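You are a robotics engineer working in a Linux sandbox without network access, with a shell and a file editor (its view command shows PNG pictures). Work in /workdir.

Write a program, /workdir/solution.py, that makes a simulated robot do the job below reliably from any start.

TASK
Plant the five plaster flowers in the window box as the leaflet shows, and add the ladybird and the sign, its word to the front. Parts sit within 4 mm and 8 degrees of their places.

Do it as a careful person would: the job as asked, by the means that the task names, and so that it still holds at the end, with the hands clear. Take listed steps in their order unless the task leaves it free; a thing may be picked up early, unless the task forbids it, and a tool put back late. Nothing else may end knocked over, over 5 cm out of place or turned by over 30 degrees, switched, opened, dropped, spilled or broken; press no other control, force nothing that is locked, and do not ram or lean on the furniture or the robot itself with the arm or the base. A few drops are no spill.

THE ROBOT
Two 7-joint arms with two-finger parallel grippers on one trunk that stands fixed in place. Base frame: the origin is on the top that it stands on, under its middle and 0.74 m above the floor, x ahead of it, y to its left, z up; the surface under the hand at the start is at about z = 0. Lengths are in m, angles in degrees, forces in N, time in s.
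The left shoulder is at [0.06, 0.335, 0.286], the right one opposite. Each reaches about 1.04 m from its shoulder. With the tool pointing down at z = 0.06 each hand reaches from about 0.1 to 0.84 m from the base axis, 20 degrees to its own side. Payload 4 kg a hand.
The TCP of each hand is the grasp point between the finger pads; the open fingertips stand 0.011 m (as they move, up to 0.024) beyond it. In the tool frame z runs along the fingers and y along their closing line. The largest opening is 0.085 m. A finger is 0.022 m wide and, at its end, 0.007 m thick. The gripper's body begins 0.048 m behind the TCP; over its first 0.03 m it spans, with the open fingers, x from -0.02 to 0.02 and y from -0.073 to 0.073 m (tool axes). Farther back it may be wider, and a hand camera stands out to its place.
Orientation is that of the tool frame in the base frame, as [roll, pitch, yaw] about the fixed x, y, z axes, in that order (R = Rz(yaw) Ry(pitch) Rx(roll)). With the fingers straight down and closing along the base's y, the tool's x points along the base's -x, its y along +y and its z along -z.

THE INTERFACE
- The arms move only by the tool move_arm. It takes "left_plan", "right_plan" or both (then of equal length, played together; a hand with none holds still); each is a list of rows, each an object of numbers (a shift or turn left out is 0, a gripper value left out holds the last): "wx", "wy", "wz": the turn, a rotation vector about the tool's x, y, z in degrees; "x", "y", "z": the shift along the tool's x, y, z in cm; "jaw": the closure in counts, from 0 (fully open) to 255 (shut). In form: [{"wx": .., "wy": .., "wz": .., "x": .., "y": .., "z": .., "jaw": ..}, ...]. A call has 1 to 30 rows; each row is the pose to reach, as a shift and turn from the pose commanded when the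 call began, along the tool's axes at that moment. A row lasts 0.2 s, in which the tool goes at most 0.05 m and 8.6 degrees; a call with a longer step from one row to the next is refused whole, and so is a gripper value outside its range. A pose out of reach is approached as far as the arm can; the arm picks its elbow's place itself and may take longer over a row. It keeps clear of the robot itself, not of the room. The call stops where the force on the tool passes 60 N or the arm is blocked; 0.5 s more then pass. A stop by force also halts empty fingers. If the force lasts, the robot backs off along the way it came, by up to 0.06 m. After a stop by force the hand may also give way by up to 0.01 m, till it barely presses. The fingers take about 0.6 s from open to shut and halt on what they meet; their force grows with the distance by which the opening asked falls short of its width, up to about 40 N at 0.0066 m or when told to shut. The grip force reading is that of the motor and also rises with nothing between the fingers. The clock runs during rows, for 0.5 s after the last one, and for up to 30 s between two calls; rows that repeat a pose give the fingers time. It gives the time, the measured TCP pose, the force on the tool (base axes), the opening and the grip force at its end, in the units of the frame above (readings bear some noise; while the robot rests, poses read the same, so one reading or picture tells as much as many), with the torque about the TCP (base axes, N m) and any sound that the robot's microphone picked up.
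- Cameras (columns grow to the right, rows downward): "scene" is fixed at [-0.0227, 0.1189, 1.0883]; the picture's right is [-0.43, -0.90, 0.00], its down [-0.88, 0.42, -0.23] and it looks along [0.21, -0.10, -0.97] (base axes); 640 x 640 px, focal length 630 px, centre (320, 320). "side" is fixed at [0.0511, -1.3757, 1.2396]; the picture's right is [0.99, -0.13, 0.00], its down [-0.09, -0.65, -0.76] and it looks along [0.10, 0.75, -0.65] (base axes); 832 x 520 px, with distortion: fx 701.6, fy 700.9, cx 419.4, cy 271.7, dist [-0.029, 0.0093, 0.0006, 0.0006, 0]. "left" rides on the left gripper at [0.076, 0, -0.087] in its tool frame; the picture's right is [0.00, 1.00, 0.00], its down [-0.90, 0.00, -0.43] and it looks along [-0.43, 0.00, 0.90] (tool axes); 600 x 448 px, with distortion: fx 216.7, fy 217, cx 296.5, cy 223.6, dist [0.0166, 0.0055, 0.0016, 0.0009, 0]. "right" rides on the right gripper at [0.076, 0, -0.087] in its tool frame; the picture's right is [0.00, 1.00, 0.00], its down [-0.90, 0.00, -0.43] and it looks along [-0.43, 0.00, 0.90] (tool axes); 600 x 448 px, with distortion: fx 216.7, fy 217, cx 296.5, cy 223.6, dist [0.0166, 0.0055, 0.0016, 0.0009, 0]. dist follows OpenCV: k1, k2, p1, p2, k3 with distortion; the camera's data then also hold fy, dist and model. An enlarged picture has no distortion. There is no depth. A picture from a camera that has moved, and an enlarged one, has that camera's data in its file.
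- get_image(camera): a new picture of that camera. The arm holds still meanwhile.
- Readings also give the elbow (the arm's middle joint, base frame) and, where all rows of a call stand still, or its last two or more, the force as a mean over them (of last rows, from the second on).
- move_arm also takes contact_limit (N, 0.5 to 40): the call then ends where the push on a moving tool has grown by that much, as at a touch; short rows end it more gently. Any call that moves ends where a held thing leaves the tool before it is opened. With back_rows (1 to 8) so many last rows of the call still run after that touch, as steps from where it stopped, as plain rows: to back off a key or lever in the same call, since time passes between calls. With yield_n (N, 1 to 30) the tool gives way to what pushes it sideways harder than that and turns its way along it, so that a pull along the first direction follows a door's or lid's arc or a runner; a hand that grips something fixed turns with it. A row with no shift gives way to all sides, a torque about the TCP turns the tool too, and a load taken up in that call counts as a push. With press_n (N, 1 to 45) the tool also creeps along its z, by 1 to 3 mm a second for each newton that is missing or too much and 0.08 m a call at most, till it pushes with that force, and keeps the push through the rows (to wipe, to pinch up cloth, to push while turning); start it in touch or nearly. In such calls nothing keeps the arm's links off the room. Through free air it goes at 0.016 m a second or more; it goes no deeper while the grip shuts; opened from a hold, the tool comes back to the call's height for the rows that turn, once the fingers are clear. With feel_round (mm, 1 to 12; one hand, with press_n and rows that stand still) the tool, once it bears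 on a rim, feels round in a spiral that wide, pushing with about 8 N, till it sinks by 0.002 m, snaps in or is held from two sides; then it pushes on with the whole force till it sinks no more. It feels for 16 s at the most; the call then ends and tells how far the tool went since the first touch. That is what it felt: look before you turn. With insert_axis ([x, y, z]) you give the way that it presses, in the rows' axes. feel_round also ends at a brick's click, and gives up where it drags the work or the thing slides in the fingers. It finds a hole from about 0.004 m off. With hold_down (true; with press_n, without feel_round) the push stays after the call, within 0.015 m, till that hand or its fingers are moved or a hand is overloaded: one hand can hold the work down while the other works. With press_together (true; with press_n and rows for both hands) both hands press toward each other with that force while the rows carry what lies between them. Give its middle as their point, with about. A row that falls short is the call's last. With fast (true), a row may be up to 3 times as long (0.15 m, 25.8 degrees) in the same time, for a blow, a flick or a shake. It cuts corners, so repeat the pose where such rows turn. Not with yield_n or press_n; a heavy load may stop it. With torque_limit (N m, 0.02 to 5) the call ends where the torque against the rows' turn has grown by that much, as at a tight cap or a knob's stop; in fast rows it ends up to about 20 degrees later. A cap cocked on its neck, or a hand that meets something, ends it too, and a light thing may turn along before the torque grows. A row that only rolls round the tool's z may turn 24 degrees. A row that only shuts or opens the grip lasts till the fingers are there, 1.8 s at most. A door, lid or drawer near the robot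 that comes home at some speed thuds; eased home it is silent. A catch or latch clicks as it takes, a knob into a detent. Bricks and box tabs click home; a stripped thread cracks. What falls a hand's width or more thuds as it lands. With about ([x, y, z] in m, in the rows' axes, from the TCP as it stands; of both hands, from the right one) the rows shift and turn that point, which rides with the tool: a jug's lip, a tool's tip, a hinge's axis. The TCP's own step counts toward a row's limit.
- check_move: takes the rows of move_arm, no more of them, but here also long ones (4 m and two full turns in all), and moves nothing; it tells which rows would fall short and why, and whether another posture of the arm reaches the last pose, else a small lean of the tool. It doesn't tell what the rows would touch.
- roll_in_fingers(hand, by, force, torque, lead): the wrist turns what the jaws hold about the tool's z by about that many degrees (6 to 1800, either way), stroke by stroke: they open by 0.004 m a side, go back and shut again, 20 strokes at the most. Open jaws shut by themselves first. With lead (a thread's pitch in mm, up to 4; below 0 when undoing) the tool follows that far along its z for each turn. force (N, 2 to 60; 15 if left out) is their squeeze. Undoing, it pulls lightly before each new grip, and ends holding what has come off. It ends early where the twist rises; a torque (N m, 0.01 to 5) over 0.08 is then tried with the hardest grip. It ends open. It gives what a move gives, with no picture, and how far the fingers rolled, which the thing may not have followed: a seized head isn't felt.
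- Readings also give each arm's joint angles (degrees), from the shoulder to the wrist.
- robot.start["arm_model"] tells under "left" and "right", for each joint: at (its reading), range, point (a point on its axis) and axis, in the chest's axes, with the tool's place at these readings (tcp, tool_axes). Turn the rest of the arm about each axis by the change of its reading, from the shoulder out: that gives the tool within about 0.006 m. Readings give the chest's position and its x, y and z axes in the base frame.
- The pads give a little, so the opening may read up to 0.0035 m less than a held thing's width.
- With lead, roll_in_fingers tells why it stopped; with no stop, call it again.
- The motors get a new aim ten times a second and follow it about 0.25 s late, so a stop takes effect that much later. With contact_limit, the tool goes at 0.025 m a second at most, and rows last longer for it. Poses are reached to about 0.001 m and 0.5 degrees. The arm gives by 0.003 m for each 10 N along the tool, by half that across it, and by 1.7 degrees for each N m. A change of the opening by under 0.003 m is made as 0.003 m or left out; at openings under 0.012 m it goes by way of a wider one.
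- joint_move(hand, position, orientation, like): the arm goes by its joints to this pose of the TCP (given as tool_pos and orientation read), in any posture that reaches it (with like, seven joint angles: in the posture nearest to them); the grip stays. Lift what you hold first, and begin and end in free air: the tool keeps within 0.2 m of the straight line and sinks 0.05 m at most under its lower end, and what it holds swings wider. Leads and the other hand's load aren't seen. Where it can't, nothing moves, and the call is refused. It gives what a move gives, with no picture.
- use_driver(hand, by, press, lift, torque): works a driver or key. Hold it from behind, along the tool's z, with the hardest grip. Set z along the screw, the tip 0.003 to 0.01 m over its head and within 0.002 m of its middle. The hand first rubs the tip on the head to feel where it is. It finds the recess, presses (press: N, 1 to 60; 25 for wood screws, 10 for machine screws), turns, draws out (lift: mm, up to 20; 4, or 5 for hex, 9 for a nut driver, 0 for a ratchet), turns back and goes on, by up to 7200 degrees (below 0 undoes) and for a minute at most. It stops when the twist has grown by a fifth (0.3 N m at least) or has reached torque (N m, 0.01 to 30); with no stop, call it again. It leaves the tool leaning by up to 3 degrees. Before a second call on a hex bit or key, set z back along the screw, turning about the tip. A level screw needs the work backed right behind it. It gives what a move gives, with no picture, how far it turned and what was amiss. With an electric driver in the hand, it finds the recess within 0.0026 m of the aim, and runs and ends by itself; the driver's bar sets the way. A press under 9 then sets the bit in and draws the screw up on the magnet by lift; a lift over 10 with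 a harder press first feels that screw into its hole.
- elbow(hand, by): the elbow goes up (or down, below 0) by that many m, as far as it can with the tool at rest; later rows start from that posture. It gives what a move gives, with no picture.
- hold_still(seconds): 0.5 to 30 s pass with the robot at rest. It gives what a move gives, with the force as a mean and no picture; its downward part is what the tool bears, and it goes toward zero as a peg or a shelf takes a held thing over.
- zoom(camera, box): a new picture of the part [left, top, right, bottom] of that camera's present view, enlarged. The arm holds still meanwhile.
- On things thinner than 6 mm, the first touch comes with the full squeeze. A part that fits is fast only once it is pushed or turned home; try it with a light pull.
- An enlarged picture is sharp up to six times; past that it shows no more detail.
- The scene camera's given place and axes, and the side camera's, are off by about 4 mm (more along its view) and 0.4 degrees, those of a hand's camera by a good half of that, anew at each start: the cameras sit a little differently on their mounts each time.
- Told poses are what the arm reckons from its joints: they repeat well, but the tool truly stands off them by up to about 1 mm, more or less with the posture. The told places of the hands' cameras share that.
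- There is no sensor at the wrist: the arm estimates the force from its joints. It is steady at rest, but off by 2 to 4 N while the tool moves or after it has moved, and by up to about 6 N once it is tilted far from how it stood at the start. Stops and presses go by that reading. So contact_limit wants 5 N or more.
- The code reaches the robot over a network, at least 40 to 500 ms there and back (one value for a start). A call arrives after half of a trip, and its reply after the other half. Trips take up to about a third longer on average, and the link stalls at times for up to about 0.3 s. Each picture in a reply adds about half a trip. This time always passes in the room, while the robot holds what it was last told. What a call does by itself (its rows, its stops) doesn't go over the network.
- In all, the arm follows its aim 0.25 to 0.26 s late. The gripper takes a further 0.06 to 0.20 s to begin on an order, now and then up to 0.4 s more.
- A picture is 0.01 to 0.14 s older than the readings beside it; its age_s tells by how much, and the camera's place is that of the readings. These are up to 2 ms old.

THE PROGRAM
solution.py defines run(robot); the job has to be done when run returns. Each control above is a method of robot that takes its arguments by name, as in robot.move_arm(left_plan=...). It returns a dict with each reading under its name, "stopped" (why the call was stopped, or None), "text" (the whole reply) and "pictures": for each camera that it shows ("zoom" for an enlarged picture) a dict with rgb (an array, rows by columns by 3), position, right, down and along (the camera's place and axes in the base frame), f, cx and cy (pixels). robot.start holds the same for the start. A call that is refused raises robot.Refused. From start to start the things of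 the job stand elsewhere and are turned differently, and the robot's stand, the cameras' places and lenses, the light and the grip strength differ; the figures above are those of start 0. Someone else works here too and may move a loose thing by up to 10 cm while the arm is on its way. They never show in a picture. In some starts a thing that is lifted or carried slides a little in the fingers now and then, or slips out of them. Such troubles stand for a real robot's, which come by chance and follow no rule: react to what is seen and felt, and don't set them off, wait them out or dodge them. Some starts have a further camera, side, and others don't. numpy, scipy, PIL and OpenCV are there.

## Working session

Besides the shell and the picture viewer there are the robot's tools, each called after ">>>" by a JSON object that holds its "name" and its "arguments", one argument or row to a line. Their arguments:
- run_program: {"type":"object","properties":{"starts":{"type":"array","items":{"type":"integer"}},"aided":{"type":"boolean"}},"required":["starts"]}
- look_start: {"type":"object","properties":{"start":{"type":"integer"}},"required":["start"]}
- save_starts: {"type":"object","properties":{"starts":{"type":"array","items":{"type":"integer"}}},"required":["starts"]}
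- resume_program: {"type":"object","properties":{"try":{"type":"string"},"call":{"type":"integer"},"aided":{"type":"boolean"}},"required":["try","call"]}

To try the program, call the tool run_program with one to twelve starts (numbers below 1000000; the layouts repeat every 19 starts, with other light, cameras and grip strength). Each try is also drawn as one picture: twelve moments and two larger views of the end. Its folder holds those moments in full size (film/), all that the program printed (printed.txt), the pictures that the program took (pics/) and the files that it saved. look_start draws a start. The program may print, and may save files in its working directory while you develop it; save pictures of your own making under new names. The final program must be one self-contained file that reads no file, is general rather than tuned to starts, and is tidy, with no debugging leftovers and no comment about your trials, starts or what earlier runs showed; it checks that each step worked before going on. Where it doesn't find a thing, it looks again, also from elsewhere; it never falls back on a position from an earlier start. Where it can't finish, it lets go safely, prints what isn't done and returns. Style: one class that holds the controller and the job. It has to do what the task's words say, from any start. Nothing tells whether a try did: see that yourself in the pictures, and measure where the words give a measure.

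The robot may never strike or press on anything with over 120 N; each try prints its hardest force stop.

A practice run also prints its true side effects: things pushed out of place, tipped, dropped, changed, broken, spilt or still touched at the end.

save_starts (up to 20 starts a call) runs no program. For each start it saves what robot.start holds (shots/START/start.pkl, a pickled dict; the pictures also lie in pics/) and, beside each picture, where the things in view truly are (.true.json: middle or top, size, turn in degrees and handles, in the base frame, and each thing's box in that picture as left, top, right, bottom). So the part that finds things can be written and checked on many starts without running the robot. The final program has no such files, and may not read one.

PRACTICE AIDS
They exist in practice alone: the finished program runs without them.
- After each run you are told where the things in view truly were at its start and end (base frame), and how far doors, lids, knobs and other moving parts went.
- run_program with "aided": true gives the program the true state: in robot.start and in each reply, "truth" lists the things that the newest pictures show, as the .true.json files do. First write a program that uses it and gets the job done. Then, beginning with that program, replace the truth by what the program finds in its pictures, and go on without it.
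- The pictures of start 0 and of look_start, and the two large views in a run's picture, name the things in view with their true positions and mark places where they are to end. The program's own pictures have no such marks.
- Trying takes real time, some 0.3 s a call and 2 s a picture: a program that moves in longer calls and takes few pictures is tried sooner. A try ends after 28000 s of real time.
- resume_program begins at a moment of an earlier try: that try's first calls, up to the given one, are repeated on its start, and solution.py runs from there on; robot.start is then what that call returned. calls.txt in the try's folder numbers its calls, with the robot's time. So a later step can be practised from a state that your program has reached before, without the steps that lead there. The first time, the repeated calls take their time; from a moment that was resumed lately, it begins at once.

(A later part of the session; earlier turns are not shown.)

```bash
cd /workdir && wc -l src/*.py && cat src/e_job.py
```

```text
   94 src/a_base.py
  118 src/b_shapes.py
  331 src/c_vision.py
  178 src/d_arm.py
  688 src/e_job.py
   95 src/z_dev.py
 1504 total
# ---------------------------------------------------------------- the controller and the job

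class WindowBox:
    """Drives both arms through the leaflet. A step that fails raises RuntimeError and is tried again."""

    def __init__(self, robot):
        self.robot = robot
        self.note(robot.start)
        self.aims = dict(self.tools)
        pictures = robot.start['pictures']
        self.gains = {camera: white_balance(picture['rgb']) for camera, picture in pictures.items()}
        self.mounts = {camera: np.eye(4) for camera in pictures}
        self.views = {camera: make_view(picture, self.gains[camera], told_frame(picture), np.eye(4))
                      for camera, picture in pictures.items()}
        self.fixed = [camera for camera in pictures if camera not in HANDS]
        self.lenses = {hand: inv(self.tools[hand]) @ self.views[hand].told for hand in HANDS}
        self.models = {hand: arm_model(robot.start, hand) for hand in HANDS}
        self.walls = table_ends(self.views.values())
        self.steps = leaflet()
        self.planter = SimpleNamespace(name='planter', shape=PLANTER, colour='soil', pose=np.eye(4))
        self.rack = SimpleNamespace(name='rack', shape=RACK, colour='wood', pose=np.eye(4))
        self.parts = [SimpleNamespace(kind=kind, pose=bay, on=self.rack, bay=bay, last=None, detour=6) for kind, bay in BAYS]
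        self.parts += [SimpleNamespace(kind=kind, pose=None, on=None, bay=None, last=None, detour=6)
                       for kind in [LADYBIRD, YELLOW, BUD, ROSE, STAR, PINK] + 5 * [LEAF]]
        self.others, self.blunders = np.zeros((0, 3)), []
        self.hand, self.held, self.grip = 'right', None, None
        self.parked, self.barred = dict.fromkeys(HANDS, False), {hand: [] for hand in HANDS}

    # ------------------------------------------------------------ moving

    def note(self, reply):
        self.state = reply
        self.tools = {hand: frame(*reply[hand + '_tool_pos'], *reply[hand + '_orientation'][::-1]) for hand in HANDS}

    def angles(self, hand):
        return np.array(self.state[hand + '_joint angles'], float)

    def boxes(self, hand):
        return self.grip.boxes if self.held and hand == self.hand else hand_boxes(self.state[hand + '_width'])

    def play(self, hand, poses, **options):
        """Run the tool through poses, one a row. Returns why it was stopped, if it was."""
        self.parked[hand] = False
        for first in range(0, len(poses), 29):
            part = list(poses[first:first + 29])
            changes = [gap(self.aims[hand], pose) for pose in part + part[-1:]]
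            rows = [dict(zip(('x', 'y', 'z', 'wx', 'wy', 'wz'), map(float, np.r_[100 * change[:3], change[3:] / DEG])))
                    for change in changes]
            self.note(self.robot.move_arm(**{hand + '_plan': rows}, **options))
            self.arrived(hand, part[-1])
            if self.state['stopped']:
                return self.state['stopped']
        return None

    def arrived(self, hand, goal):
        """Keep track of the commanded pose, from which the next rows count, and make sure that the load is still there."""
        tool = self.tools[hand]
        aim = goal if close(tool, goal, np.inf, 1.2) else tool
        self.aims[hand] = frame(*tool[:3, 3] - aim[:3, 3]) @ aim if self.state['stopped'] or not close(tool, aim, 0.002, 2) else aim
        if self.held and not self.gripping(self.hand) and not self.squeeze(self.hand, self.state[self.hand + '_width']):
            self.lose(self.held)
            self.held = None
            raise RuntimeError('it has left the fingers')

    def settle(self, hand, goal, point):
        """Shift the tool sideways, so that a point that rides with it stands where the goal has it."""
        miss = (carry(self.tools[hand], point) - carry(goal, point))[:2]
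        if norm(miss) > 0.6 * MM:
            self.aims[hand] = frame(*0.8 * miss) @ goal
            self.play(hand, [goal])

    def move(self, hand, *goals, step=0.03, **options):
        """Go through goals in straight lines, and make sure that the tool got there."""
        corners = [self.aims[hand], *goals]
        stopped = self.play(hand, [pose for start, end in zip(corners, goals) for pose in line(start, end, step)], **options)
        if stopped or not close(self.tools[hand], goals[-1], 0.004, 2):
            raise RuntimeError(f'the {hand} hand did not get there ({stopped})')

    def jaws(self, hand, width):
        counts = int(np.clip(round((0.0852 - width) / 0.000334), 0, 255))
        self.note(self.robot.move_arm(**{hand + '_plan': [{'jaw': counts}]}))

    def gripping(self, hand):
        return self.state[hand + '_grasp_force'] > 8

    def squeeze(self, hand, width):
        """Close the jaws on a part of about that width, and tell whether they hold it."""
        self.jaws(hand, max(width - BITE, 0.003))
        found = self.state[hand + '_width']
        if found < width - BITE / 3:
            self.jaws(hand, max(found - BITE, 0.003))
        return self.gripping(hand)

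    def joint_move(self, hand, goal, posture):
        self.parked[hand] = False
        self.note(self.robot.joint_move(
            hand=hand, position=goal[:3, 3].tolist(), like=posture.tolist(),
            orientation=Rotation.from_matrix(goal[:3, :3]).as_euler('xyz', degrees=True).tolist()))
        stopped = self.state['stopped']
        self.arrived(hand, goal)
        return stopped

    def swing(self, hand, goal, posture, splits=2):
        """Go to a pose by the joints; in two halves, where the way bends too far out to be taken in one. Go back if stopped."""
        start, angles = self.aims[hand], self.angles(hand)
        middle = (angles + posture) / 2
        between = chain(self.models[hand], middle[None])[0][0]
        if not splits or norm(between[:2, 3] - (start + goal)[:2, 3] / 2) < 0.17:
            try:
                if self.joint_move(hand, goal, posture):
                    self.barred[hand].append(self.angles(hand))
                    self.joint_move(hand, start, angles)
                    raise RuntimeError(f'the {hand} arm was stopped on its way')
                return
            except self.robot.Refused:
                if not splits:
                    raise
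        self.swing(hand, between, middle, splits - 1)
        self.swing(hand, goal, posture, splits - 1)

    def leg(self, hand, first, second, around):
        """The best height for a swing between two stations, each a pose and a posture: its cost, its ends and its last posture."""
        boxes, model, ways = self.boxes(hand), self.models[hand], []
        for lift in (0, 0.04, 0.08, 0.12, 0.16):
            ends = np.array([raised(at_cruise(first[0], boxes), lift), raised(second[0], lift)])
            angles, costs = follow(model, [first[1], second[1]], ends)
            path = np.linspace(*angles, 3 + int(np.ptp(angles, axis=0).max() / 6))[1:-1]
            cost = max(self.tightness(hand, pose, boxes, around, each) for pose, each in zip(chain(model, path)[0], path))
            if np.isinf(costs[1]) or any(abs(path - barred)[:, :6].max(1).min() < 8 for barred in self.barred[hand]):
                cost = np.inf
            ways.append((cost + 5 * lift, ends, angles[1]))
            if cost < 1:
                break
        return min(ways, key=lambda way: way[0])

    def travel(self, hand, goal, posture):
        """Rise, and swing to a pose by the joints: as high as it takes to pass everything, and drawing the arm in if need be."""
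        model, around = self.models[hand], self.surroundings(hand, arm=self.angles(other(hand)))
        here, there = (self.aims[hand], self.angles(hand)), (goal, posture)
        legs = [self.leg(hand, here, there, around)]
        least = legs[0][0]
        for share, radius in [(share, radius) for radius in (0.26, 0.2, 0.34) for share in (0.5, 0.25, 0.75, 0, 1)]:
            if least < 3:
                break
            via = drawn_in(model, here[1] + share * (posture - here[1]), radius)
            detour = [self.leg(hand, here, via, around), self.leg(hand, via, there, around)]
            if max(leg[0] for leg in detour) + 1 < least:
                least, legs = max(leg[0] for leg in detour) + 1, detour
        if least > max(TOUCHING, self.tightness(hand, here[0], self.boxes(hand), around, here[1]) + 3):
            raise RuntimeError(f'the {hand} arm has no free way')
        for _, (start, end), posture in legs:
            if not close(self.tools[hand], start, 0.005, 1):
                self.move(hand, start)
            self.swing(hand, end, posture)
        if not close(self.tools[hand], goal, 0.005, 1):
            self.move(hand, goal)

    def parking(self, hand):
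        """The pose and the posture in which an arm waits, drawn in and off to its side."""
        side = -0.2 if hand == 'right' else min(0.2, self.walls[1] - 0.47)
        pose = frame(*self.models[hand].point[0, :2] + [np.sqrt(0.28 ** 2 - side ** 2), side], 0.36, roll=180)
        return pose, upright_posture(self.models[hand], pose[None])[0][0]

    def park(self, hand):
        if not self.parked[hand]:
            self.travel(hand, *self.parking(hand))
            self.parked[hand] = True

    def visit(self, hand, x, y, yaw):
        """Hold a hand over a spot, to look from there. Tells whether it could."""
        boxes, model = self.boxes(hand), self.models[hand]
        pose = at_cruise(frame(x, y, 0.24, yaw, roll=180), boxes)
        (posture,), (cost,) = upright_posture(model, pose[None])
        if cost + self.tightness(hand, pose, boxes, self.surroundings(hand), posture) > 6:
            return False
        self.park(other(hand))
        self.travel(hand, pose, posture)
        return True

    def approach(self, route):
        """Go to where a route's end is looked at from. The route counts as a blunder unless the hand gets there."""
        self.blunders.append(route.low)
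        self.park(other(route.hand))
        if not close(self.tools[route.hand], route.near, 0.02, 15):
            self.travel(route.hand, route.high, route.postures[0])
        self.move(route.hand, route.near, step=0.02)
        self.blunders.pop()

    def withdraw(self, route):
        aim = self.aims[route.hand]
        self.move(route.hand, raised(aim, max(0, route.entry[2, 3] - aim[2, 3])), step=0.012)
        self.move(route.hand, route.near)

    # ------------------------------------------------------------ planning

    def surroundings(self, hand, without=(), arm=None):
        """What a hand has to keep clear of, as balls: known things, tall things, and whatever else is there."""
        skins = [carry(thing.pose, thing.shape.skin) for thing in (self.planter, self.rack)] + [POST.skin]
        skins += [carry(part.pose, part.kind.shape.skin) for part in self.parts
                  if part.pose is not None and not any(part is spared for spared in (self.held, *without))]
        base = self.models[hand].point[0] * [1, 1, 0]
        tall = np.vstack([balls([0, 0, 0.1], [-0.15, 0, 0.7], 0.03, 30),
                          balls(base * [1, -1, 1], base * [1, -1, 1] + 0.3 * UP, 0.06, 12),
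                          arm_balls(self.models[other(hand)], self.parking(other(hand))[1] if arm is None else arm)])
        known = np.vstack([np.pad(np.vstack(skins), ((0, 0), (0, 1))), tall, balls(base, base + 0.3 * UP, 0.055, 15)])
        return SimpleNamespace(known=known, tall=tall, others=np.pad(self.others, ((0, 0), (0, 1))))

    def tightness(self, hand, tool, boxes, around, posture):
        """What it costs that hand and arm come near things: 0 with room to spare, TOUCHING or more where they would touch."""
        arm = arm_balls(self.models[hand], posture)[:16]
        least = min(clearance(tool, boxes, around.known), 0.01 - farthest(tool, boxes[1:len(HAND)], -UP),
                    (cdist(arm[:, :3], around.tall[:, :3]) - arm[:, 3:] - around.tall[:, 3]).min(),
                    *[wall - 0.005 - max(farthest(tool, boxes, way), (arm[:, :3] @ way + arm[:, 3]).max())
                      for wall, way in zip(self.walls, np.eye(3))])
        if least < 0.002:
            return TOUCHING + (0.002 - least) / MM
        return sum(4 * (1 - room / 0.02) ** 2 for room in (least, clearance(tool, boxes, around.others)))

    def routes(self, hand, choices, places, depth, part=None, host=None):
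        """The ways in which a hand can reach a part at one of the places, with one of the grips in choices."""
        found = [make_route(hand, grip, place, depth, host) for grip in choices for place in places]
        around = self.surroundings(hand, (part, host))
        for stop in ('high', 'near', 'low'):
            if not found:
                break
            goals = np.array([getattr(route, stop) for route in found])
            if stop == 'high':
                postures, costs = upright_posture(self.models[hand], goals)
                costs += abs(postures - self.angles(hand)).max(1) / 900
            else:
                postures, costs = follow(self.models[hand], [route.postures[-1] for route in found], goals)
            for route, posture, cost in zip(found, postures, costs):
                route.postures.append(posture)
                route.cost, route.around = route.cost + cost, around
            found = [route for route in found if route.cost < np.inf]
        for route in found:
            route.cost += 2 * sum(close(route.low, low, 0.005, 7) for low in self.blunders)
        return found

    def crowding(self, route):
        """What the tightest spot of a route costs."""
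        if route.crowding is None:
            (high, near, low), loaded = route.postures, route.grip.boxes
            bare, end = loaded[:len(HAND)], raised(route.low, early_release(route))
            route.crowding = 100 * (end[2, 3] - route.low[2, 3])
            worst = 0
            for tool, boxes, posture in [(end, bare, low), (route.entry, bare, low), (halfway(end, route.entry), bare, low),
                                         (route.near, loaded, near), (halfway(route.entry, route.near), loaded, near),
                                         (halfway(route.near, route.high), loaded, near), (route.high, loaded, high)]:
                if worst < TOUCHING:
                    worst = max(worst, self.tightness(route.hand, tool, boxes, route.around, posture))
            route.crowding += worst if worst < TOUCHING else np.inf
        return route.crowding

    def cheapest(self, plans):
        """The least cost among plans, each an extra cost and some routes, and the first route of that plan."""
        least, best = np.inf, None
        for cost, routes in sorted(((extra + sum(route.cost for route in routes), routes) for extra, routes in plans),
                                   key=lambda plan: plan[0]):
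< truncated lines 268-420 >
...   part.pose = part.on = None

    def scan(self, camera):
        """Take a closer look at the seat where a missing part was last, and at every patch of its colour that isn't a known thing."""
        view = self.look(camera)
        for part in self.missing():
            if part.last and in_sight(view, part.kind.shown, part.last[0].pose @ part.last[1]) > 0.95:
                part.on, part.pose = part.last[0], part.last[0].pose @ part.last[1]
                if not self.measure(part, camera):
                    self.lose(part)
        for colour in sorted({part.kind.colour for part in self.missing()}):
            for middle, table in sorted(patches(view, colour, 0.012, 2e-4, 25e-4), key=lambda patch: -patch[1]):
                kinds = {part.kind.name: part for part in self.missing() if part.kind.colour == colour}
                if not kinds or table < 0.2 or any(
                        cdist([project(view, middle)], project(view, carry(part.pose, part.kind.shape.skin))).min()
                        < 0.018 * view.focal / norm(middle - view.pose[:3, 3])
                        for part in self.parts if part.pose is not None and part.kind.colour == colour):
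                    continue
                closer = self.look(camera, middle + 0.045 * CORNERS * [1, 1, 0.3])
                for part in kinds.values():
                    pose, cover, share = recognise(closer, part.kind.shape, [colour], frame(*middle[:2]), turns(part.kind), 0.015)
                    if cover > 0.72 and share > 0.65:
                        part.pose = pose
                        self.others = self.others[norm(self.others[:, :2] - pose[:2, 3], axis=1) > 0.045]
                        break

    def search(self, kind=None):
        """Look for the missing parts, or those of one kind, from ever more places, till they are found."""
        for camera in self.tour():
            self.scan(camera)
            if not any(kind in (None, part.kind) for part in self.missing()):
                return

    def survey(self):
        """Calibrate the cameras, find all the things of the job, and map what else stands about."""
        for thing in (self.planter, self.rack):
            if not self.spot(thing, self.views.values()):
                self.find(thing)
        views = self.calibrate('left') + self.calibrate('right')
        self.park('right')
        for camera in self.fixed:
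            view = self.look(camera)
            seen, _, share = recognise(view, PLANTER, ['soil', 'ring'], self.planter.pose, [0], 0.02)
            if share > 0.5:
                self.mounts[camera] = inv(view.told) @ self.planter.pose @ inv(seen) @ view.told
                view.pose = view.told @ self.mounts[camera]
            views.insert(0, view)
        self.spot(self.rack, views)
        self.map_others(views)
        self.search()
        self.map_others(views + [self.views[hand] for hand in HANDS])

    def map_others(self, views):
        known = [carry(part.pose, part.kind.shape.skin) for part in self.parts if part.pose is not None]
        known += [carry(thing.pose, thing.shape.skin * [share, share, 1])
                  for thing in (self.planter, self.rack) for share in np.linspace(0, 1, 9)]
        known += [POST.skin * share for share in (0.4, 1, 1.4)]
        known += [carry(frame(*model.point[0]), POST.pieces[0][1][0] * share) for model in self.models.values() for share in (0.2, 0.7, 1.2)]
        self.others = other_things(views, np.vstack(known))

    def measure(self, part, camera):
        """Measure a part in an enlarged picture, and tell whether it is there."""
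        kind, before = part.kind, part.pose
        view = self.look(camera, carry(before, kind.shape.middle + (np.ptp(kind.shape.skin, axis=0) / 2 + [0.02, 0.02, 0]) * CORNERS))
        pose, cover, share = recognise(view, kind.shown, [kind.colour], before, turns(kind), 0.008 if part.on else 0.02)
        if kind.fold == 24:
            pose, share = fit(view, kind.shown, ['green'], pose, [0.001, 0.001, 0, 0.015, 0.015, 0], 2 * MM)
        if share < (0.4 if kind is SIGN else 0.55):
            return False
        if kind is SIGN and faces_away(view, pose):
            part.pose = pose @ frame(yaw=180)
        else:
            part.pose = nearest(alike(kind, pose), before)
        return True

    def measure_load(self, view):
        """Measure how the held part sits in the fingers."""
        pose, share = in_fingers(view, self.held.kind, view.tool @ inv(self.grip.pose))
        if share < 0.3:
            raise RuntimeError('it cannot be made out in the fingers')
        self.grip = make_grip(self.held.kind, inv(pose) @ view.tool, self.state[self.hand + '_width'])

    def measure_place(self, view, step):
        """Where a step's part has to go, from a picture of that place; None if the place isn't there."""
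        if step.host:
            host = step.host.part
            leaves = [done.part for done in self.steps if done.host is step.host and done.part]
            shape = solid(*host.kind.shown.pieces, *[piece for leaf in leaves for piece in moved(LEAF.shape, inv(host.pose) @ leaf.pose)])
            pose, share = max((fit(view, shape, ['green'], start, [0.002, 0.002, 0, 0.012, 0.012, 0.04 * len(leaves)], 3 * MM)
                               for start in (host.pose, overlap(view, shape, ['green'], host.pose, 0.006)[1])), key=lambda found: found[1])
            if share < (0.3 if close(host.pose, pose, 0.002, 2) else 0.5):
                return None
            for part in leaves + [host]:
                part.pose = pose @ inv(host.pose) @ part.pose
            host.pose = pose @ frame(yaw=heading(self.planter.pose) - heading(pose))
            return self.goal(step)
        shape, colours = self.assembly(self.planter)[0], ['soil', 'ring']
        pose = overlap(view, shape, colours, self.planter.pose, 0.008)[1]
        pose, share = fit(view, shape, colours, pose, [0.003, 0.003, 0.0007, 0.002, 0.002, 0.02], 4 * MM, pose @ step.place)
        if share < 0.4:
            return None
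        self.shift(self.planter, frame(*pose[:2, 3], 0, heading(pose)))
        if step.kind is LADYBIRD:
            peg, share = fit(view, PEG, ['white'], pose @ step.place, [0.002, 0.002, 0, 0, 0, 0], 3 * MM)
            return peg if share > 0.4 else None
        return pose @ step.place

    # ------------------------------------------------------------ the job

    def fetch(self, step):
        """Pick up a part for a step."""
        route = self.choose(step)
        part, hand, before = route.part, route.hand, route.part.pose
        self.approach(route)
        self.hand = hand
        if not self.measure(part, hand):
            if not (part.on and self.has_moved(part.on)):
                self.lose(part)
            raise RuntimeError('it is not where it was')
        if not close(before, part.pose, 0.008, 10):
            raise RuntimeError('it lies otherwise than was thought')
        route = make_route(hand, route.grip, part.pose @ inv(before) @ route.place, route.depth, route.host)
        self.jaws(hand, route.grip.width + SPARE)
        stopped = self.play(hand, line(self.aims[hand], route.entry, 0.03) + line(route.entry, route.low, 0.004), contact_limit=10)
        holds = not stopped and self.squeeze(hand, route.grip.width)
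        width = self.state[hand + '_width']
        if not holds or not -0.0045 < width - route.grip.width < 0.004:
            self.blunders.append(route.low)
            self.jaws(hand, route.grip.width + SPARE)
            self.withdraw(route)
            raise RuntimeError('the fingers did not get hold of it')
        off = gap(route.low, self.tools[hand]) * [1, 0, 1, 0, 1, 0]
        self.held, self.grip, part.on = part, make_grip(part.kind, route.grip.pose @ nudge(off), width), None
        self.withdraw(route)

    def height(self, route):
        """How far the tool has yet to go to the end of a route."""
        return (self.tools[route.hand][:3, 3] - route.low[:3, 3]) @ route.way

    def lower(self, route):
        """Feel the held part down a route, and tell whether it got to the end."""
        hand, early, doubt = route.hand, early_release(route), min(0.007, 0.42 * route.depth)
        if self.play(hand, line(self.aims[hand], route.entry, 0.03), contact_limit=8):
            return False
        self.settle(hand, route.entry, inv(route.grip.pose)[:3, 3])
        for _ in range(3):
            heights, end = [self.height(route)], early or -0.012
            while heights[-1] > end or len(heights) < 2:
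                free = heights[-1] - early - 0.008 if heights[-1] < route.depth - 0.004 else 0
                heights.append(max(heights[-1] - np.clip(free, 0.0015, 0.012), end))
            self.play(hand, [frame(*route.way * (height - heights[0])) @ self.aims[hand] for height in heights[1:]], contact_limit=7)
            if not early + 0.0015 < self.height(route) < route.depth - doubt:
                break
        return -0.007 < self.height(route) - early < doubt

    def learn_length(self, route):
        """The held part has touched the mouth of its seat: set it that much nearer or farther in the camera's line of sight."""
        farther = self.height(route) - (route.depth - 0.001)
        if 0.002 < abs(farther) < 0.012:
            way = inv(self.grip.pose)[:3, 3] - (self.lenses[self.hand] @ self.mounts[self.hand])[:3, 3]
            way *= farther / (way @ self.grip.pose[2, :3] * -1)
            self.grip = make_grip(self.held.kind, self.grip.pose @ frame(*-way), self.grip.width)

    def let_go(self, route, on):
        part, self.held = self.held, None
        part.pose, part.on = route.place, on
        self.jaws(route.hand, self.grip.width + SPARE)
        self.withdraw(route)

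    def plant(self, step):
        """Put the held part in its place, and check it there."""
        part, hand, host = self.held, self.hand, step.host and step.host.part
        ends = self.routes(hand, [self.grip], alike(part.kind, self.goal(step)), step.depth, host=host)
        cost, route = self.cheapest((0, [end]) for end in ends)
        if cost > part.detour + 1:
            return self.put_aside()
        self.approach(route)
        load = carry(self.tools[hand] @ inv(self.grip.pose), part.kind.shape.skin)
        view = self.look(hand, np.vstack([load + corner for corner in 0.008 * CORNERS]
                                         + [carry(self.goal(step), [0.04, 0.04, step.depth] * CORNERS.clip([-1, -1, 0]))]))
        self.measure_load(view)
        goal = self.measure_place(view, step)
        if goal is None:
            if self.has_moved(self.planter):
                raise RuntimeError('the planter has been moved')
            goal = self.goal(step)
            self.approach(route)
        aside = route.low[:3, :2] @ HINTS[step.misses % len(HINTS)] * MM
        planned, route = route, make_route(hand, self.grip, frame(*aside[:2]) @ nearest(alike(part.kind, goal), route.place), step.depth, host)
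        if not close(planned.low, route.low, 0.012, 8):
            raise RuntimeError('it has to come in otherwise than was thought')
        if not (self.lower(route) and self.planter_stands(hand)):
            step.misses += 1
            self.learn_length(route)
            self.withdraw(route)
            raise RuntimeError('it did not go in')
        self.let_go(route, self.planter)
        part.pose = goal
        if not self.measure(part, hand):
            self.lose(part)
            raise RuntimeError('it did not stay in its place')
        if not self.seated(step):
            raise RuntimeError('it does not sit right')

    def seated(self, step):
        """Tick off a step if a part has been seen in its place."""
        goal = self.goal(step)
        for part in self.spares(step):
            if close(goal, nearest(alike(step.kind, part.pose), goal), 0.003, 9 if step.kind.fold == 24 else 6.5):
                step.part = part
        return step.part is not None

    def free_places(self):
        """Poses on free spots of the table that both hands reach well."""
        spots = GRID[::3, ::3, 0].reshape(-1, 3)
        spots = spots[(norm(spots[:, :2] - [0.3, 0], axis=1) < 0.3) & (spots[:, 0] > 0.12)]
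        around = self.surroundings(self.hand)
        room = cKDTree(np.vstack([around.known, around.others])[:, :2]).query(spots[:, :2])[0]
        for thing in (self.planter, self.rack):
            room[(abs(carry(inv(thing.pose), spots)) < thing.shape.skin.max(0)).all(1)] = 0
        liking = np.minimum(room, 0.085) - 0.1 * norm(spots[:, :2] - [0.3, 0], axis=1)
        return [frame(*spot, yaw) for spot in spots[np.argsort(-liking)[:8]] for yaw in range(0, 360, 30)]

    def put_aside(self):
        """Set the held part down: in its bay of the rack if it has one and goes in, else on the table."""
        part = self.held
        part.detour *= 5
        seats = [(self.free_places(), 0.005, None)]
        if part.bay is not None:
            seats[:0] = [(alike(part.kind, frame(*hint) @ self.rack.pose @ part.bay), 0.035 - part.bay[2, 3], self.rack)
                         for hint in MM * np.array(HINTS[1:])]
        for places, depth, on in seats:
            route = self.cheapest((0, [end]) for end in self.routes(self.hand, [self.grip], places, depth))[1]
            if route:
                self.approach(route)
                if self.lower(route) or not on:
                    return self.let_go(route, on)
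                self.withdraw(route)
        raise RuntimeError('there is nowhere to put it down')

    def carry_out(self, step):
        """Try a step till it is done, or till there is no hope left for it."""
        hope = 8
        while hope > 0 and not step.part:
            hope -= 1
            try:
                if not self.held:
                    if any(part.kind is step.kind for part in self.missing()):
                        self.search(step.kind)
                    if self.seated(step):
                        break
                    if not self.spares(step):
                        hope -= 3
                        raise RuntimeError('it is nowhere to be seen')
                    self.fetch(step)
                self.plant(step)
            except (RuntimeError, self.robot.Refused) as trouble:
                print(f'{step.kind.name}: {trouble}')
        if self.held:
            self.put_aside()

    def run(self):
        try:
            self.survey()
            for step in self.steps:
                if all(before.part for before in step.needs):
                    self.carry_out(step)
            for hand in (self.hand, other(self.hand)):
                self.park(hand)
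        except (RuntimeError, self.robot.Refused) as trouble:
            print(f'Stopped: {trouble}')
        undone = [step.kind.name for step in self.steps if not step.part]
        print('Not in place: ' + ', '.join(undone) if undone else 'The window box is planted.')


def run(robot):
    WindowBox(robot).run()
```

```bash
cd /workdir && cat src/a_base.py src/b_shapes.py
```

```text
"""Plant the plaster window box: ladybird and sign, then stems, leaf pairs and flower heads.

The hand cameras are calibrated on the box's rings. Every part is found by its colour, located by
fitting a solid model to its outline, measured again in the fingers together with its seat, and
checked after it has been let go. Lengths are in metres, except in the models (millimetres).
"""
from types import SimpleNamespace

import cv2
import numpy as np
from scipy.interpolate import CubicSpline
from scipy.ndimage import binary_erosion, gaussian_filter1d
from scipy.spatial import cKDTree
from scipy.spatial.distance import cdist
from scipy.spatial.transform import Rotation

MM = 1e-3
DEG = np.pi / 180
UP = np.array([0.0, 0.0, 1.0])
HANDS = ('left', 'right')
CRUISE = 0.185    # the height at which hand and load pass over everything that is planted
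SPARE = 0.014     # how much wider than a part the jaws open
BITE = 0.005      # how much narrower they are told to close; told to shut, they could crush the plaster
ENTRY = 0.005     # how far above its seat's mouth a part is lined up
TOUCHING = 50     # the cost of a pose at which hand or arm would touch something
HINTS = [(0, 0), (0, 0), (1.2, 0), (-1.2, 0), (0, 1), (0, -1)]    # where to aim after so many misses, in mm along the tool's x and y
# Where a hand can look from: a spot and the headings of its camera's side.
LOOKOUTS = [('right', 0.3, -0.05, (0, -90, 180, 90)), ('right', 0.42, -0.3, (45, 135, -90)), ('left', 0.3, 0.1, (0, 90, 180, -90)),
            ('left', 0.36, 0.3, (0, -45, 180)), ('right', 0.12, -0.07, (45, 135)), ('left', 0.12, 0.07, (-45, -135)),
            ('right', 0.25, -0.52, (0, -90)), ('left', 0.28, 0.5, (0, 45))]
inv, norm = np.linalg.inv, np.linalg.norm


# ---------------------------------------------------------------- frames

def frame(x=0.0, y=0.0, z=0.0, yaw=0.0, pitch=0.0, roll=0.0):
    pose = np.eye(4)
    pose[:3, :3] = Rotation.from_euler('xyz', [roll, pitch, yaw], degrees=True).as_matrix()
    pose[:3, 3] = x, y, z
    return pose


def nudge(change):
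    """The frame for a shift and a rotation vector, six numbers in all."""
    pose = np.eye(4)
    pose[:3, :3] = cv2.Rodrigues(np.array(change[3:6], float))[0]
    pose[:3, 3] = change[:3]
    return pose


def gap(start, end):
    """The shift and rotation vector from one frame to another, in the axes of the first."""
    step = inv(start) @ end
    return np.r_[step[:3, 3], Rotation.from_matrix(step[:3, :3]).as_rotvec()]


def carry(pose, points):
    return np.asarray(points) @ pose[:3, :3].T + pose[:3, 3]


def raised(pose, height):
    return frame(z=height) @ pose


def heading(pose):
    return np.arctan2(pose[1, 0], pose[0, 0]) / DEG


def close(first, second, distance, angle):
    change = gap(first, second)
    return norm(change[:3]) < distance and norm(change[3:]) < angle * DEG


def nearest(poses, to):
    """The pose that is turned least against another."""
    return max(poses, key=lambda pose: np.trace(pose[:3, :3].T @ to[:3, :3]))


def halfway(start, end):
    return start @ nudge(gap(start, end) / 2)


def line(start, end, step):
    """Poses along the straight way from one to another, without the first."""
    change = gap(start, end)
    count = int(max(norm(change[:3]) / step, norm(change[3:]) / (6 * DEG))) + 1
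    return [start @ nudge(change * k / count) for k in range(1, count + 1)]


def wrap(angle, period=360):
    return (angle + period / 2) % period - period / 2


# ---------------------------------------------------------------- models

def circle(radius, x=0.0, y=0.0):
    turn = np.arange(24) * 15 * DEG
    return np.c_[x + radius * np.cos(turn), y + radius * np.sin(turn)]


def oblong(length, width, x=0.0, y=0.0):
    return np.array([[1, 1], [-1, 1], [-1, -1], [1, -1]]) * [length / 2, width / 2] + [x, y]


def all_round(values):
    """Values at equal angles, smoothly refined to one every six degrees."""
    values = list(values)
    return CubicSpline(np.linspace(0, 60, len(values) + 1), values + values[:1], bc_type='periodic')(np.arange(60))


def rosette(radii, fold=1):
    """A smooth outline from radii at equal angles, repeated fold times round the origin."""
    turn = np.arange(60) * 6 * DEG
    return all_round(list(radii) * fold)[:, None] * np.c_[np.cos(turn), np.sin(turn)]


def loft(material, outline, *levels):
    """An outline drawn up through levels, each a height or a (height, scale)."""
    levels = [level if isinstance(level, tuple) else (level, 1) for level in levels]
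    return material, MM * np.array([np.c_[outline * scale, np.full(len(outline), z)] for z, scale in levels])


def thicken(rings, axis):
    """Put points between those of a loft, so that none is over 5 mm from the next."""
    rings = np.moveaxis(rings, axis, 0)
    rings = np.concatenate([rings, rings[:1]]) if axis else rings
    rows = [np.linspace(a, b, int(norm(a - b, axis=1).max() / 0.005) + 1, endpoint=False) for a, b in zip(rings, rings[1:])]
    return np.moveaxis(np.concatenate(rows + [rings[-1:]]), 0, axis)


def solid(*pieces):
    """Lofts listed from the bottom up, with points all over their sides."""
    skin = np.vstack([thicken(thicken(rings, 0), 1).reshape(-1, 3) for _, rings in pieces])
    return SimpleNamespace(pieces=pieces, skin=skin, middle=(skin.min(0) + skin.max(0)) / 2)


def moved(shape, pose):
    """The pieces of a solid, set at a pose."""
    return [(material, carry(pose, rings)) for material, rings in shape.pieces]


def kind(name, colour, fold, pivot, reach, *pieces, foot=(), tinges=()):
    """A sort of part. It looks the same fold times in a turn, and is gripped at the height pivot with the
    fingertips reaching that much farther. Its foot is hidden while it stands in a socket. Seen from the hand
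    that holds it, sheen and shade may give it the colour of the materials in tinges."""
    return SimpleNamespace(name=name, colour=colour, tinges=tinges, fold=fold, pivot=pivot * MM, reach=reach * MM,
                           shape=solid(*foot, *pieces), shown=solid(*pieces))


def head(name, colour, fold, radii, *levels):
    return kind(name, colour, fold, 16, 9, loft('green', circle(12.4), (0, .92), 1, 11),
                loft(colour, rosette(radii, fold), 11, *levels))


def stem(name, length):
    return kind(name, 'green', 24, length - 13, 15, loft('green', circle(5), 27, 42.3), loft('green', circle(8), 42.3, 52.3),
                loft('green', circle(5), 52.3, length - 2, (length, .66)),
                foot=[loft('green', circle(5), (0, .8), 1, 27)], tinges=['ring'])


DAISY = [21.0, 20.8, 20.2, 18.3, 16.0, 15.0, 16.0, 18.3, 20.2, 20.8]
YELLOW = head('yellow daisy', 'yellow', 6, DAISY, 19, (21.7, .843))
PINK = head('pink daisy', 'pink', 6, DAISY, 19, (21.7, .843))
STAR = head('blue star', 'blue', 5, [15.0, 16.5, 19.2, 21.7, 19.2, 16.5, 15.0, 14.0, 13.5, 13.3, 13.5, 14.0], 20, (21.3, .927))
ROSE = head('red rose', 'red', 1,
            [18.1, 17.5, 17.2, 17.5, 18.3, 19.6, 21.0, 21.6, 21.6, 20.8, 19.3, 16.6, 15.2, 17.1, 19.6,
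             20.7, 21.4, 21.3, 20.5, 19.4, 18.3, 17.6, 17.2, 17.4, 18.1, 19.5, 21.3, 21.7, 20.6, 19.3], 19.5, (20.5, .97))
BUD_TOP = all_round([23.9, 21.7, 22.8, 22.3, 21.4, 23.4, 21.7, 21.1, 22.2, 23.3])
BUD = head('purple bud', 'purple', 1,
           [17.9, 18.0, 18.4, 19.1, 20.2, 21.4, 22.0, 20.8, 19.4, 18.5, 18.1, 18.1, 18.6, 19.5, 20.6,
            21.7, 22.0, 21.2, 19.3, 17.1, 15.1, 14.6, 15.6, 19.8, 23.9, 22.1, 20.1, 19.4, 19.0, 18.1], BUD_TOP - 1, (BUD_TOP, .97))
SHORT, MEDIUM, LONG = stem('short stem', 88), stem('medium stem', 114), stem('long stem', 140)
BLADE = np.array([[8, 5], [11, 6.9], [15, 8], [19, 7.8], [23, 6.2], [26, 3.5], [28.2, 0]])
BLADE = np.vstack([BLADE, BLADE[-2::-1] * [1, -1]])
LEAF = kind('leaf pair', 'green', 2, 8.5, 5.5, loft('green', circle(10.5), (0, .9), 1, 12.4, (13, .95)),
            loft('green', BLADE, 6.7, 11.1), loft('green', -BLADE, 6.7, 11.1))
SHELL = rosette([15.4, 15.7, 16.4, 16.9, 17.5, 17.0, 17.0, 18.1, 17.1, 16.2, 15.3, 15.2, 15.5, 16.0, 16.5, 16.9, 16.3, 15.7, 15.4, 15.2])
DOTS = [(2.3, -6.2, 5.3), (2.6, -6.8, -3.8), (2.6, 0.5, -8.3), (2.1, 5.6, 6.7), (2.1, 6.0, -1.2)]
LADYBIRD = kind('ladybird', 'red', 1, 10, 6, loft('black', SHELL, 0, 7), loft('red', SHELL, 7, 13, (15.3, .955), (18.5, .7)),
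                *[loft('black', circle(*dot), 19.3) for dot in DOTS])
SIGN = kind('sign', 'white', 1, 28, 10,
            loft('white', oblong(63.6, 10), (11, (.843, .9)), (12.5, (.953, 1)), 16, 36, (39.5, (.953, 1)), (41, (.843, .9))),
            foot=[loft('white', oblong(49.6, 10), (0, (.98, .9)), 0.5, 11)], tinges=['steel'])

ROW = [-120, -60, 0, 60, 120]
PLANTER = solid(loft('clay', oblong(299, 110.6), 0, 40.5), loft('soil', oblong(289, 100.6), 40),
                loft('clay', oblong(53.3, 13.5, -60, -36), 40),
                *[loft('ring', circle(11.15, x, 22), 40) for x in ROW], *[loft('hole', circle(6.6, x, 22), 40) for x in ROW])
PEG = solid(loft('white', circle(5), 0, 5, (6, .8)))
RACK = solid(loft('wood', oblong(140, 200), 0, 35))
POST = solid(loft('steel', circle(50), 0, 50), loft('steel', circle(32), 50, 80), loft('steel', oblong(180, 70, -20), 80, 100))

# What stands in the rack, and where.
BAYS = [(kind, frame(x * MM, y * MM, z * MM)) for kind, x, y, z in [
    (LONG, -35, 72, 8), (MEDIUM, -35, 22, 8), (MEDIUM, 35, 72, 8), (SHORT, 35, 22, 8), (SHORT, 0, -23.3, 8), (SIGN, 0, -73.5, 24)]]


def leaflet():
    """The steps in their order: the part, its place in the planter, how deep it goes in or on, and what has to be there first."""
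    def step(kind, x, y, z, depth, yaw=0, *needs):
        return SimpleNamespace(kind=kind, place=frame(x * MM, y * MM, z * MM, yaw), depth=depth * MM,
                               needs=needs, host=needs[0] if needs else None, part=None, misses=0)

    lengths = [88, 114, 140, 114, 88]
    stems = [step(kind, x, 22, 16, 24) for kind, x in zip([SHORT, MEDIUM, LONG, MEDIUM, SHORT], ROW)]
    leaves = [step(LEAF, ROW[k], 22, 68.3, lengths[k] - 52.3, 35, stems[k]) for k in range(5)]
    heads = [step(kind, ROW[k], 22, lengths[k] + 5, 11, 0, stems[k], leaves[k]) for k, kind in enumerate([YELLOW, BUD, ROSE, STAR, PINK])]
    return [step(LADYBIRD, 87.8, -29.6, 40, 6, -4.4), step(SIGN, -60, -36, 29, 11),
            *[each[k] for each in (stems, leaves) for k in (2, 1, 3, 0, 4)], *[heads[k] for k in (0, 4, 1, 3, 2)]]
```

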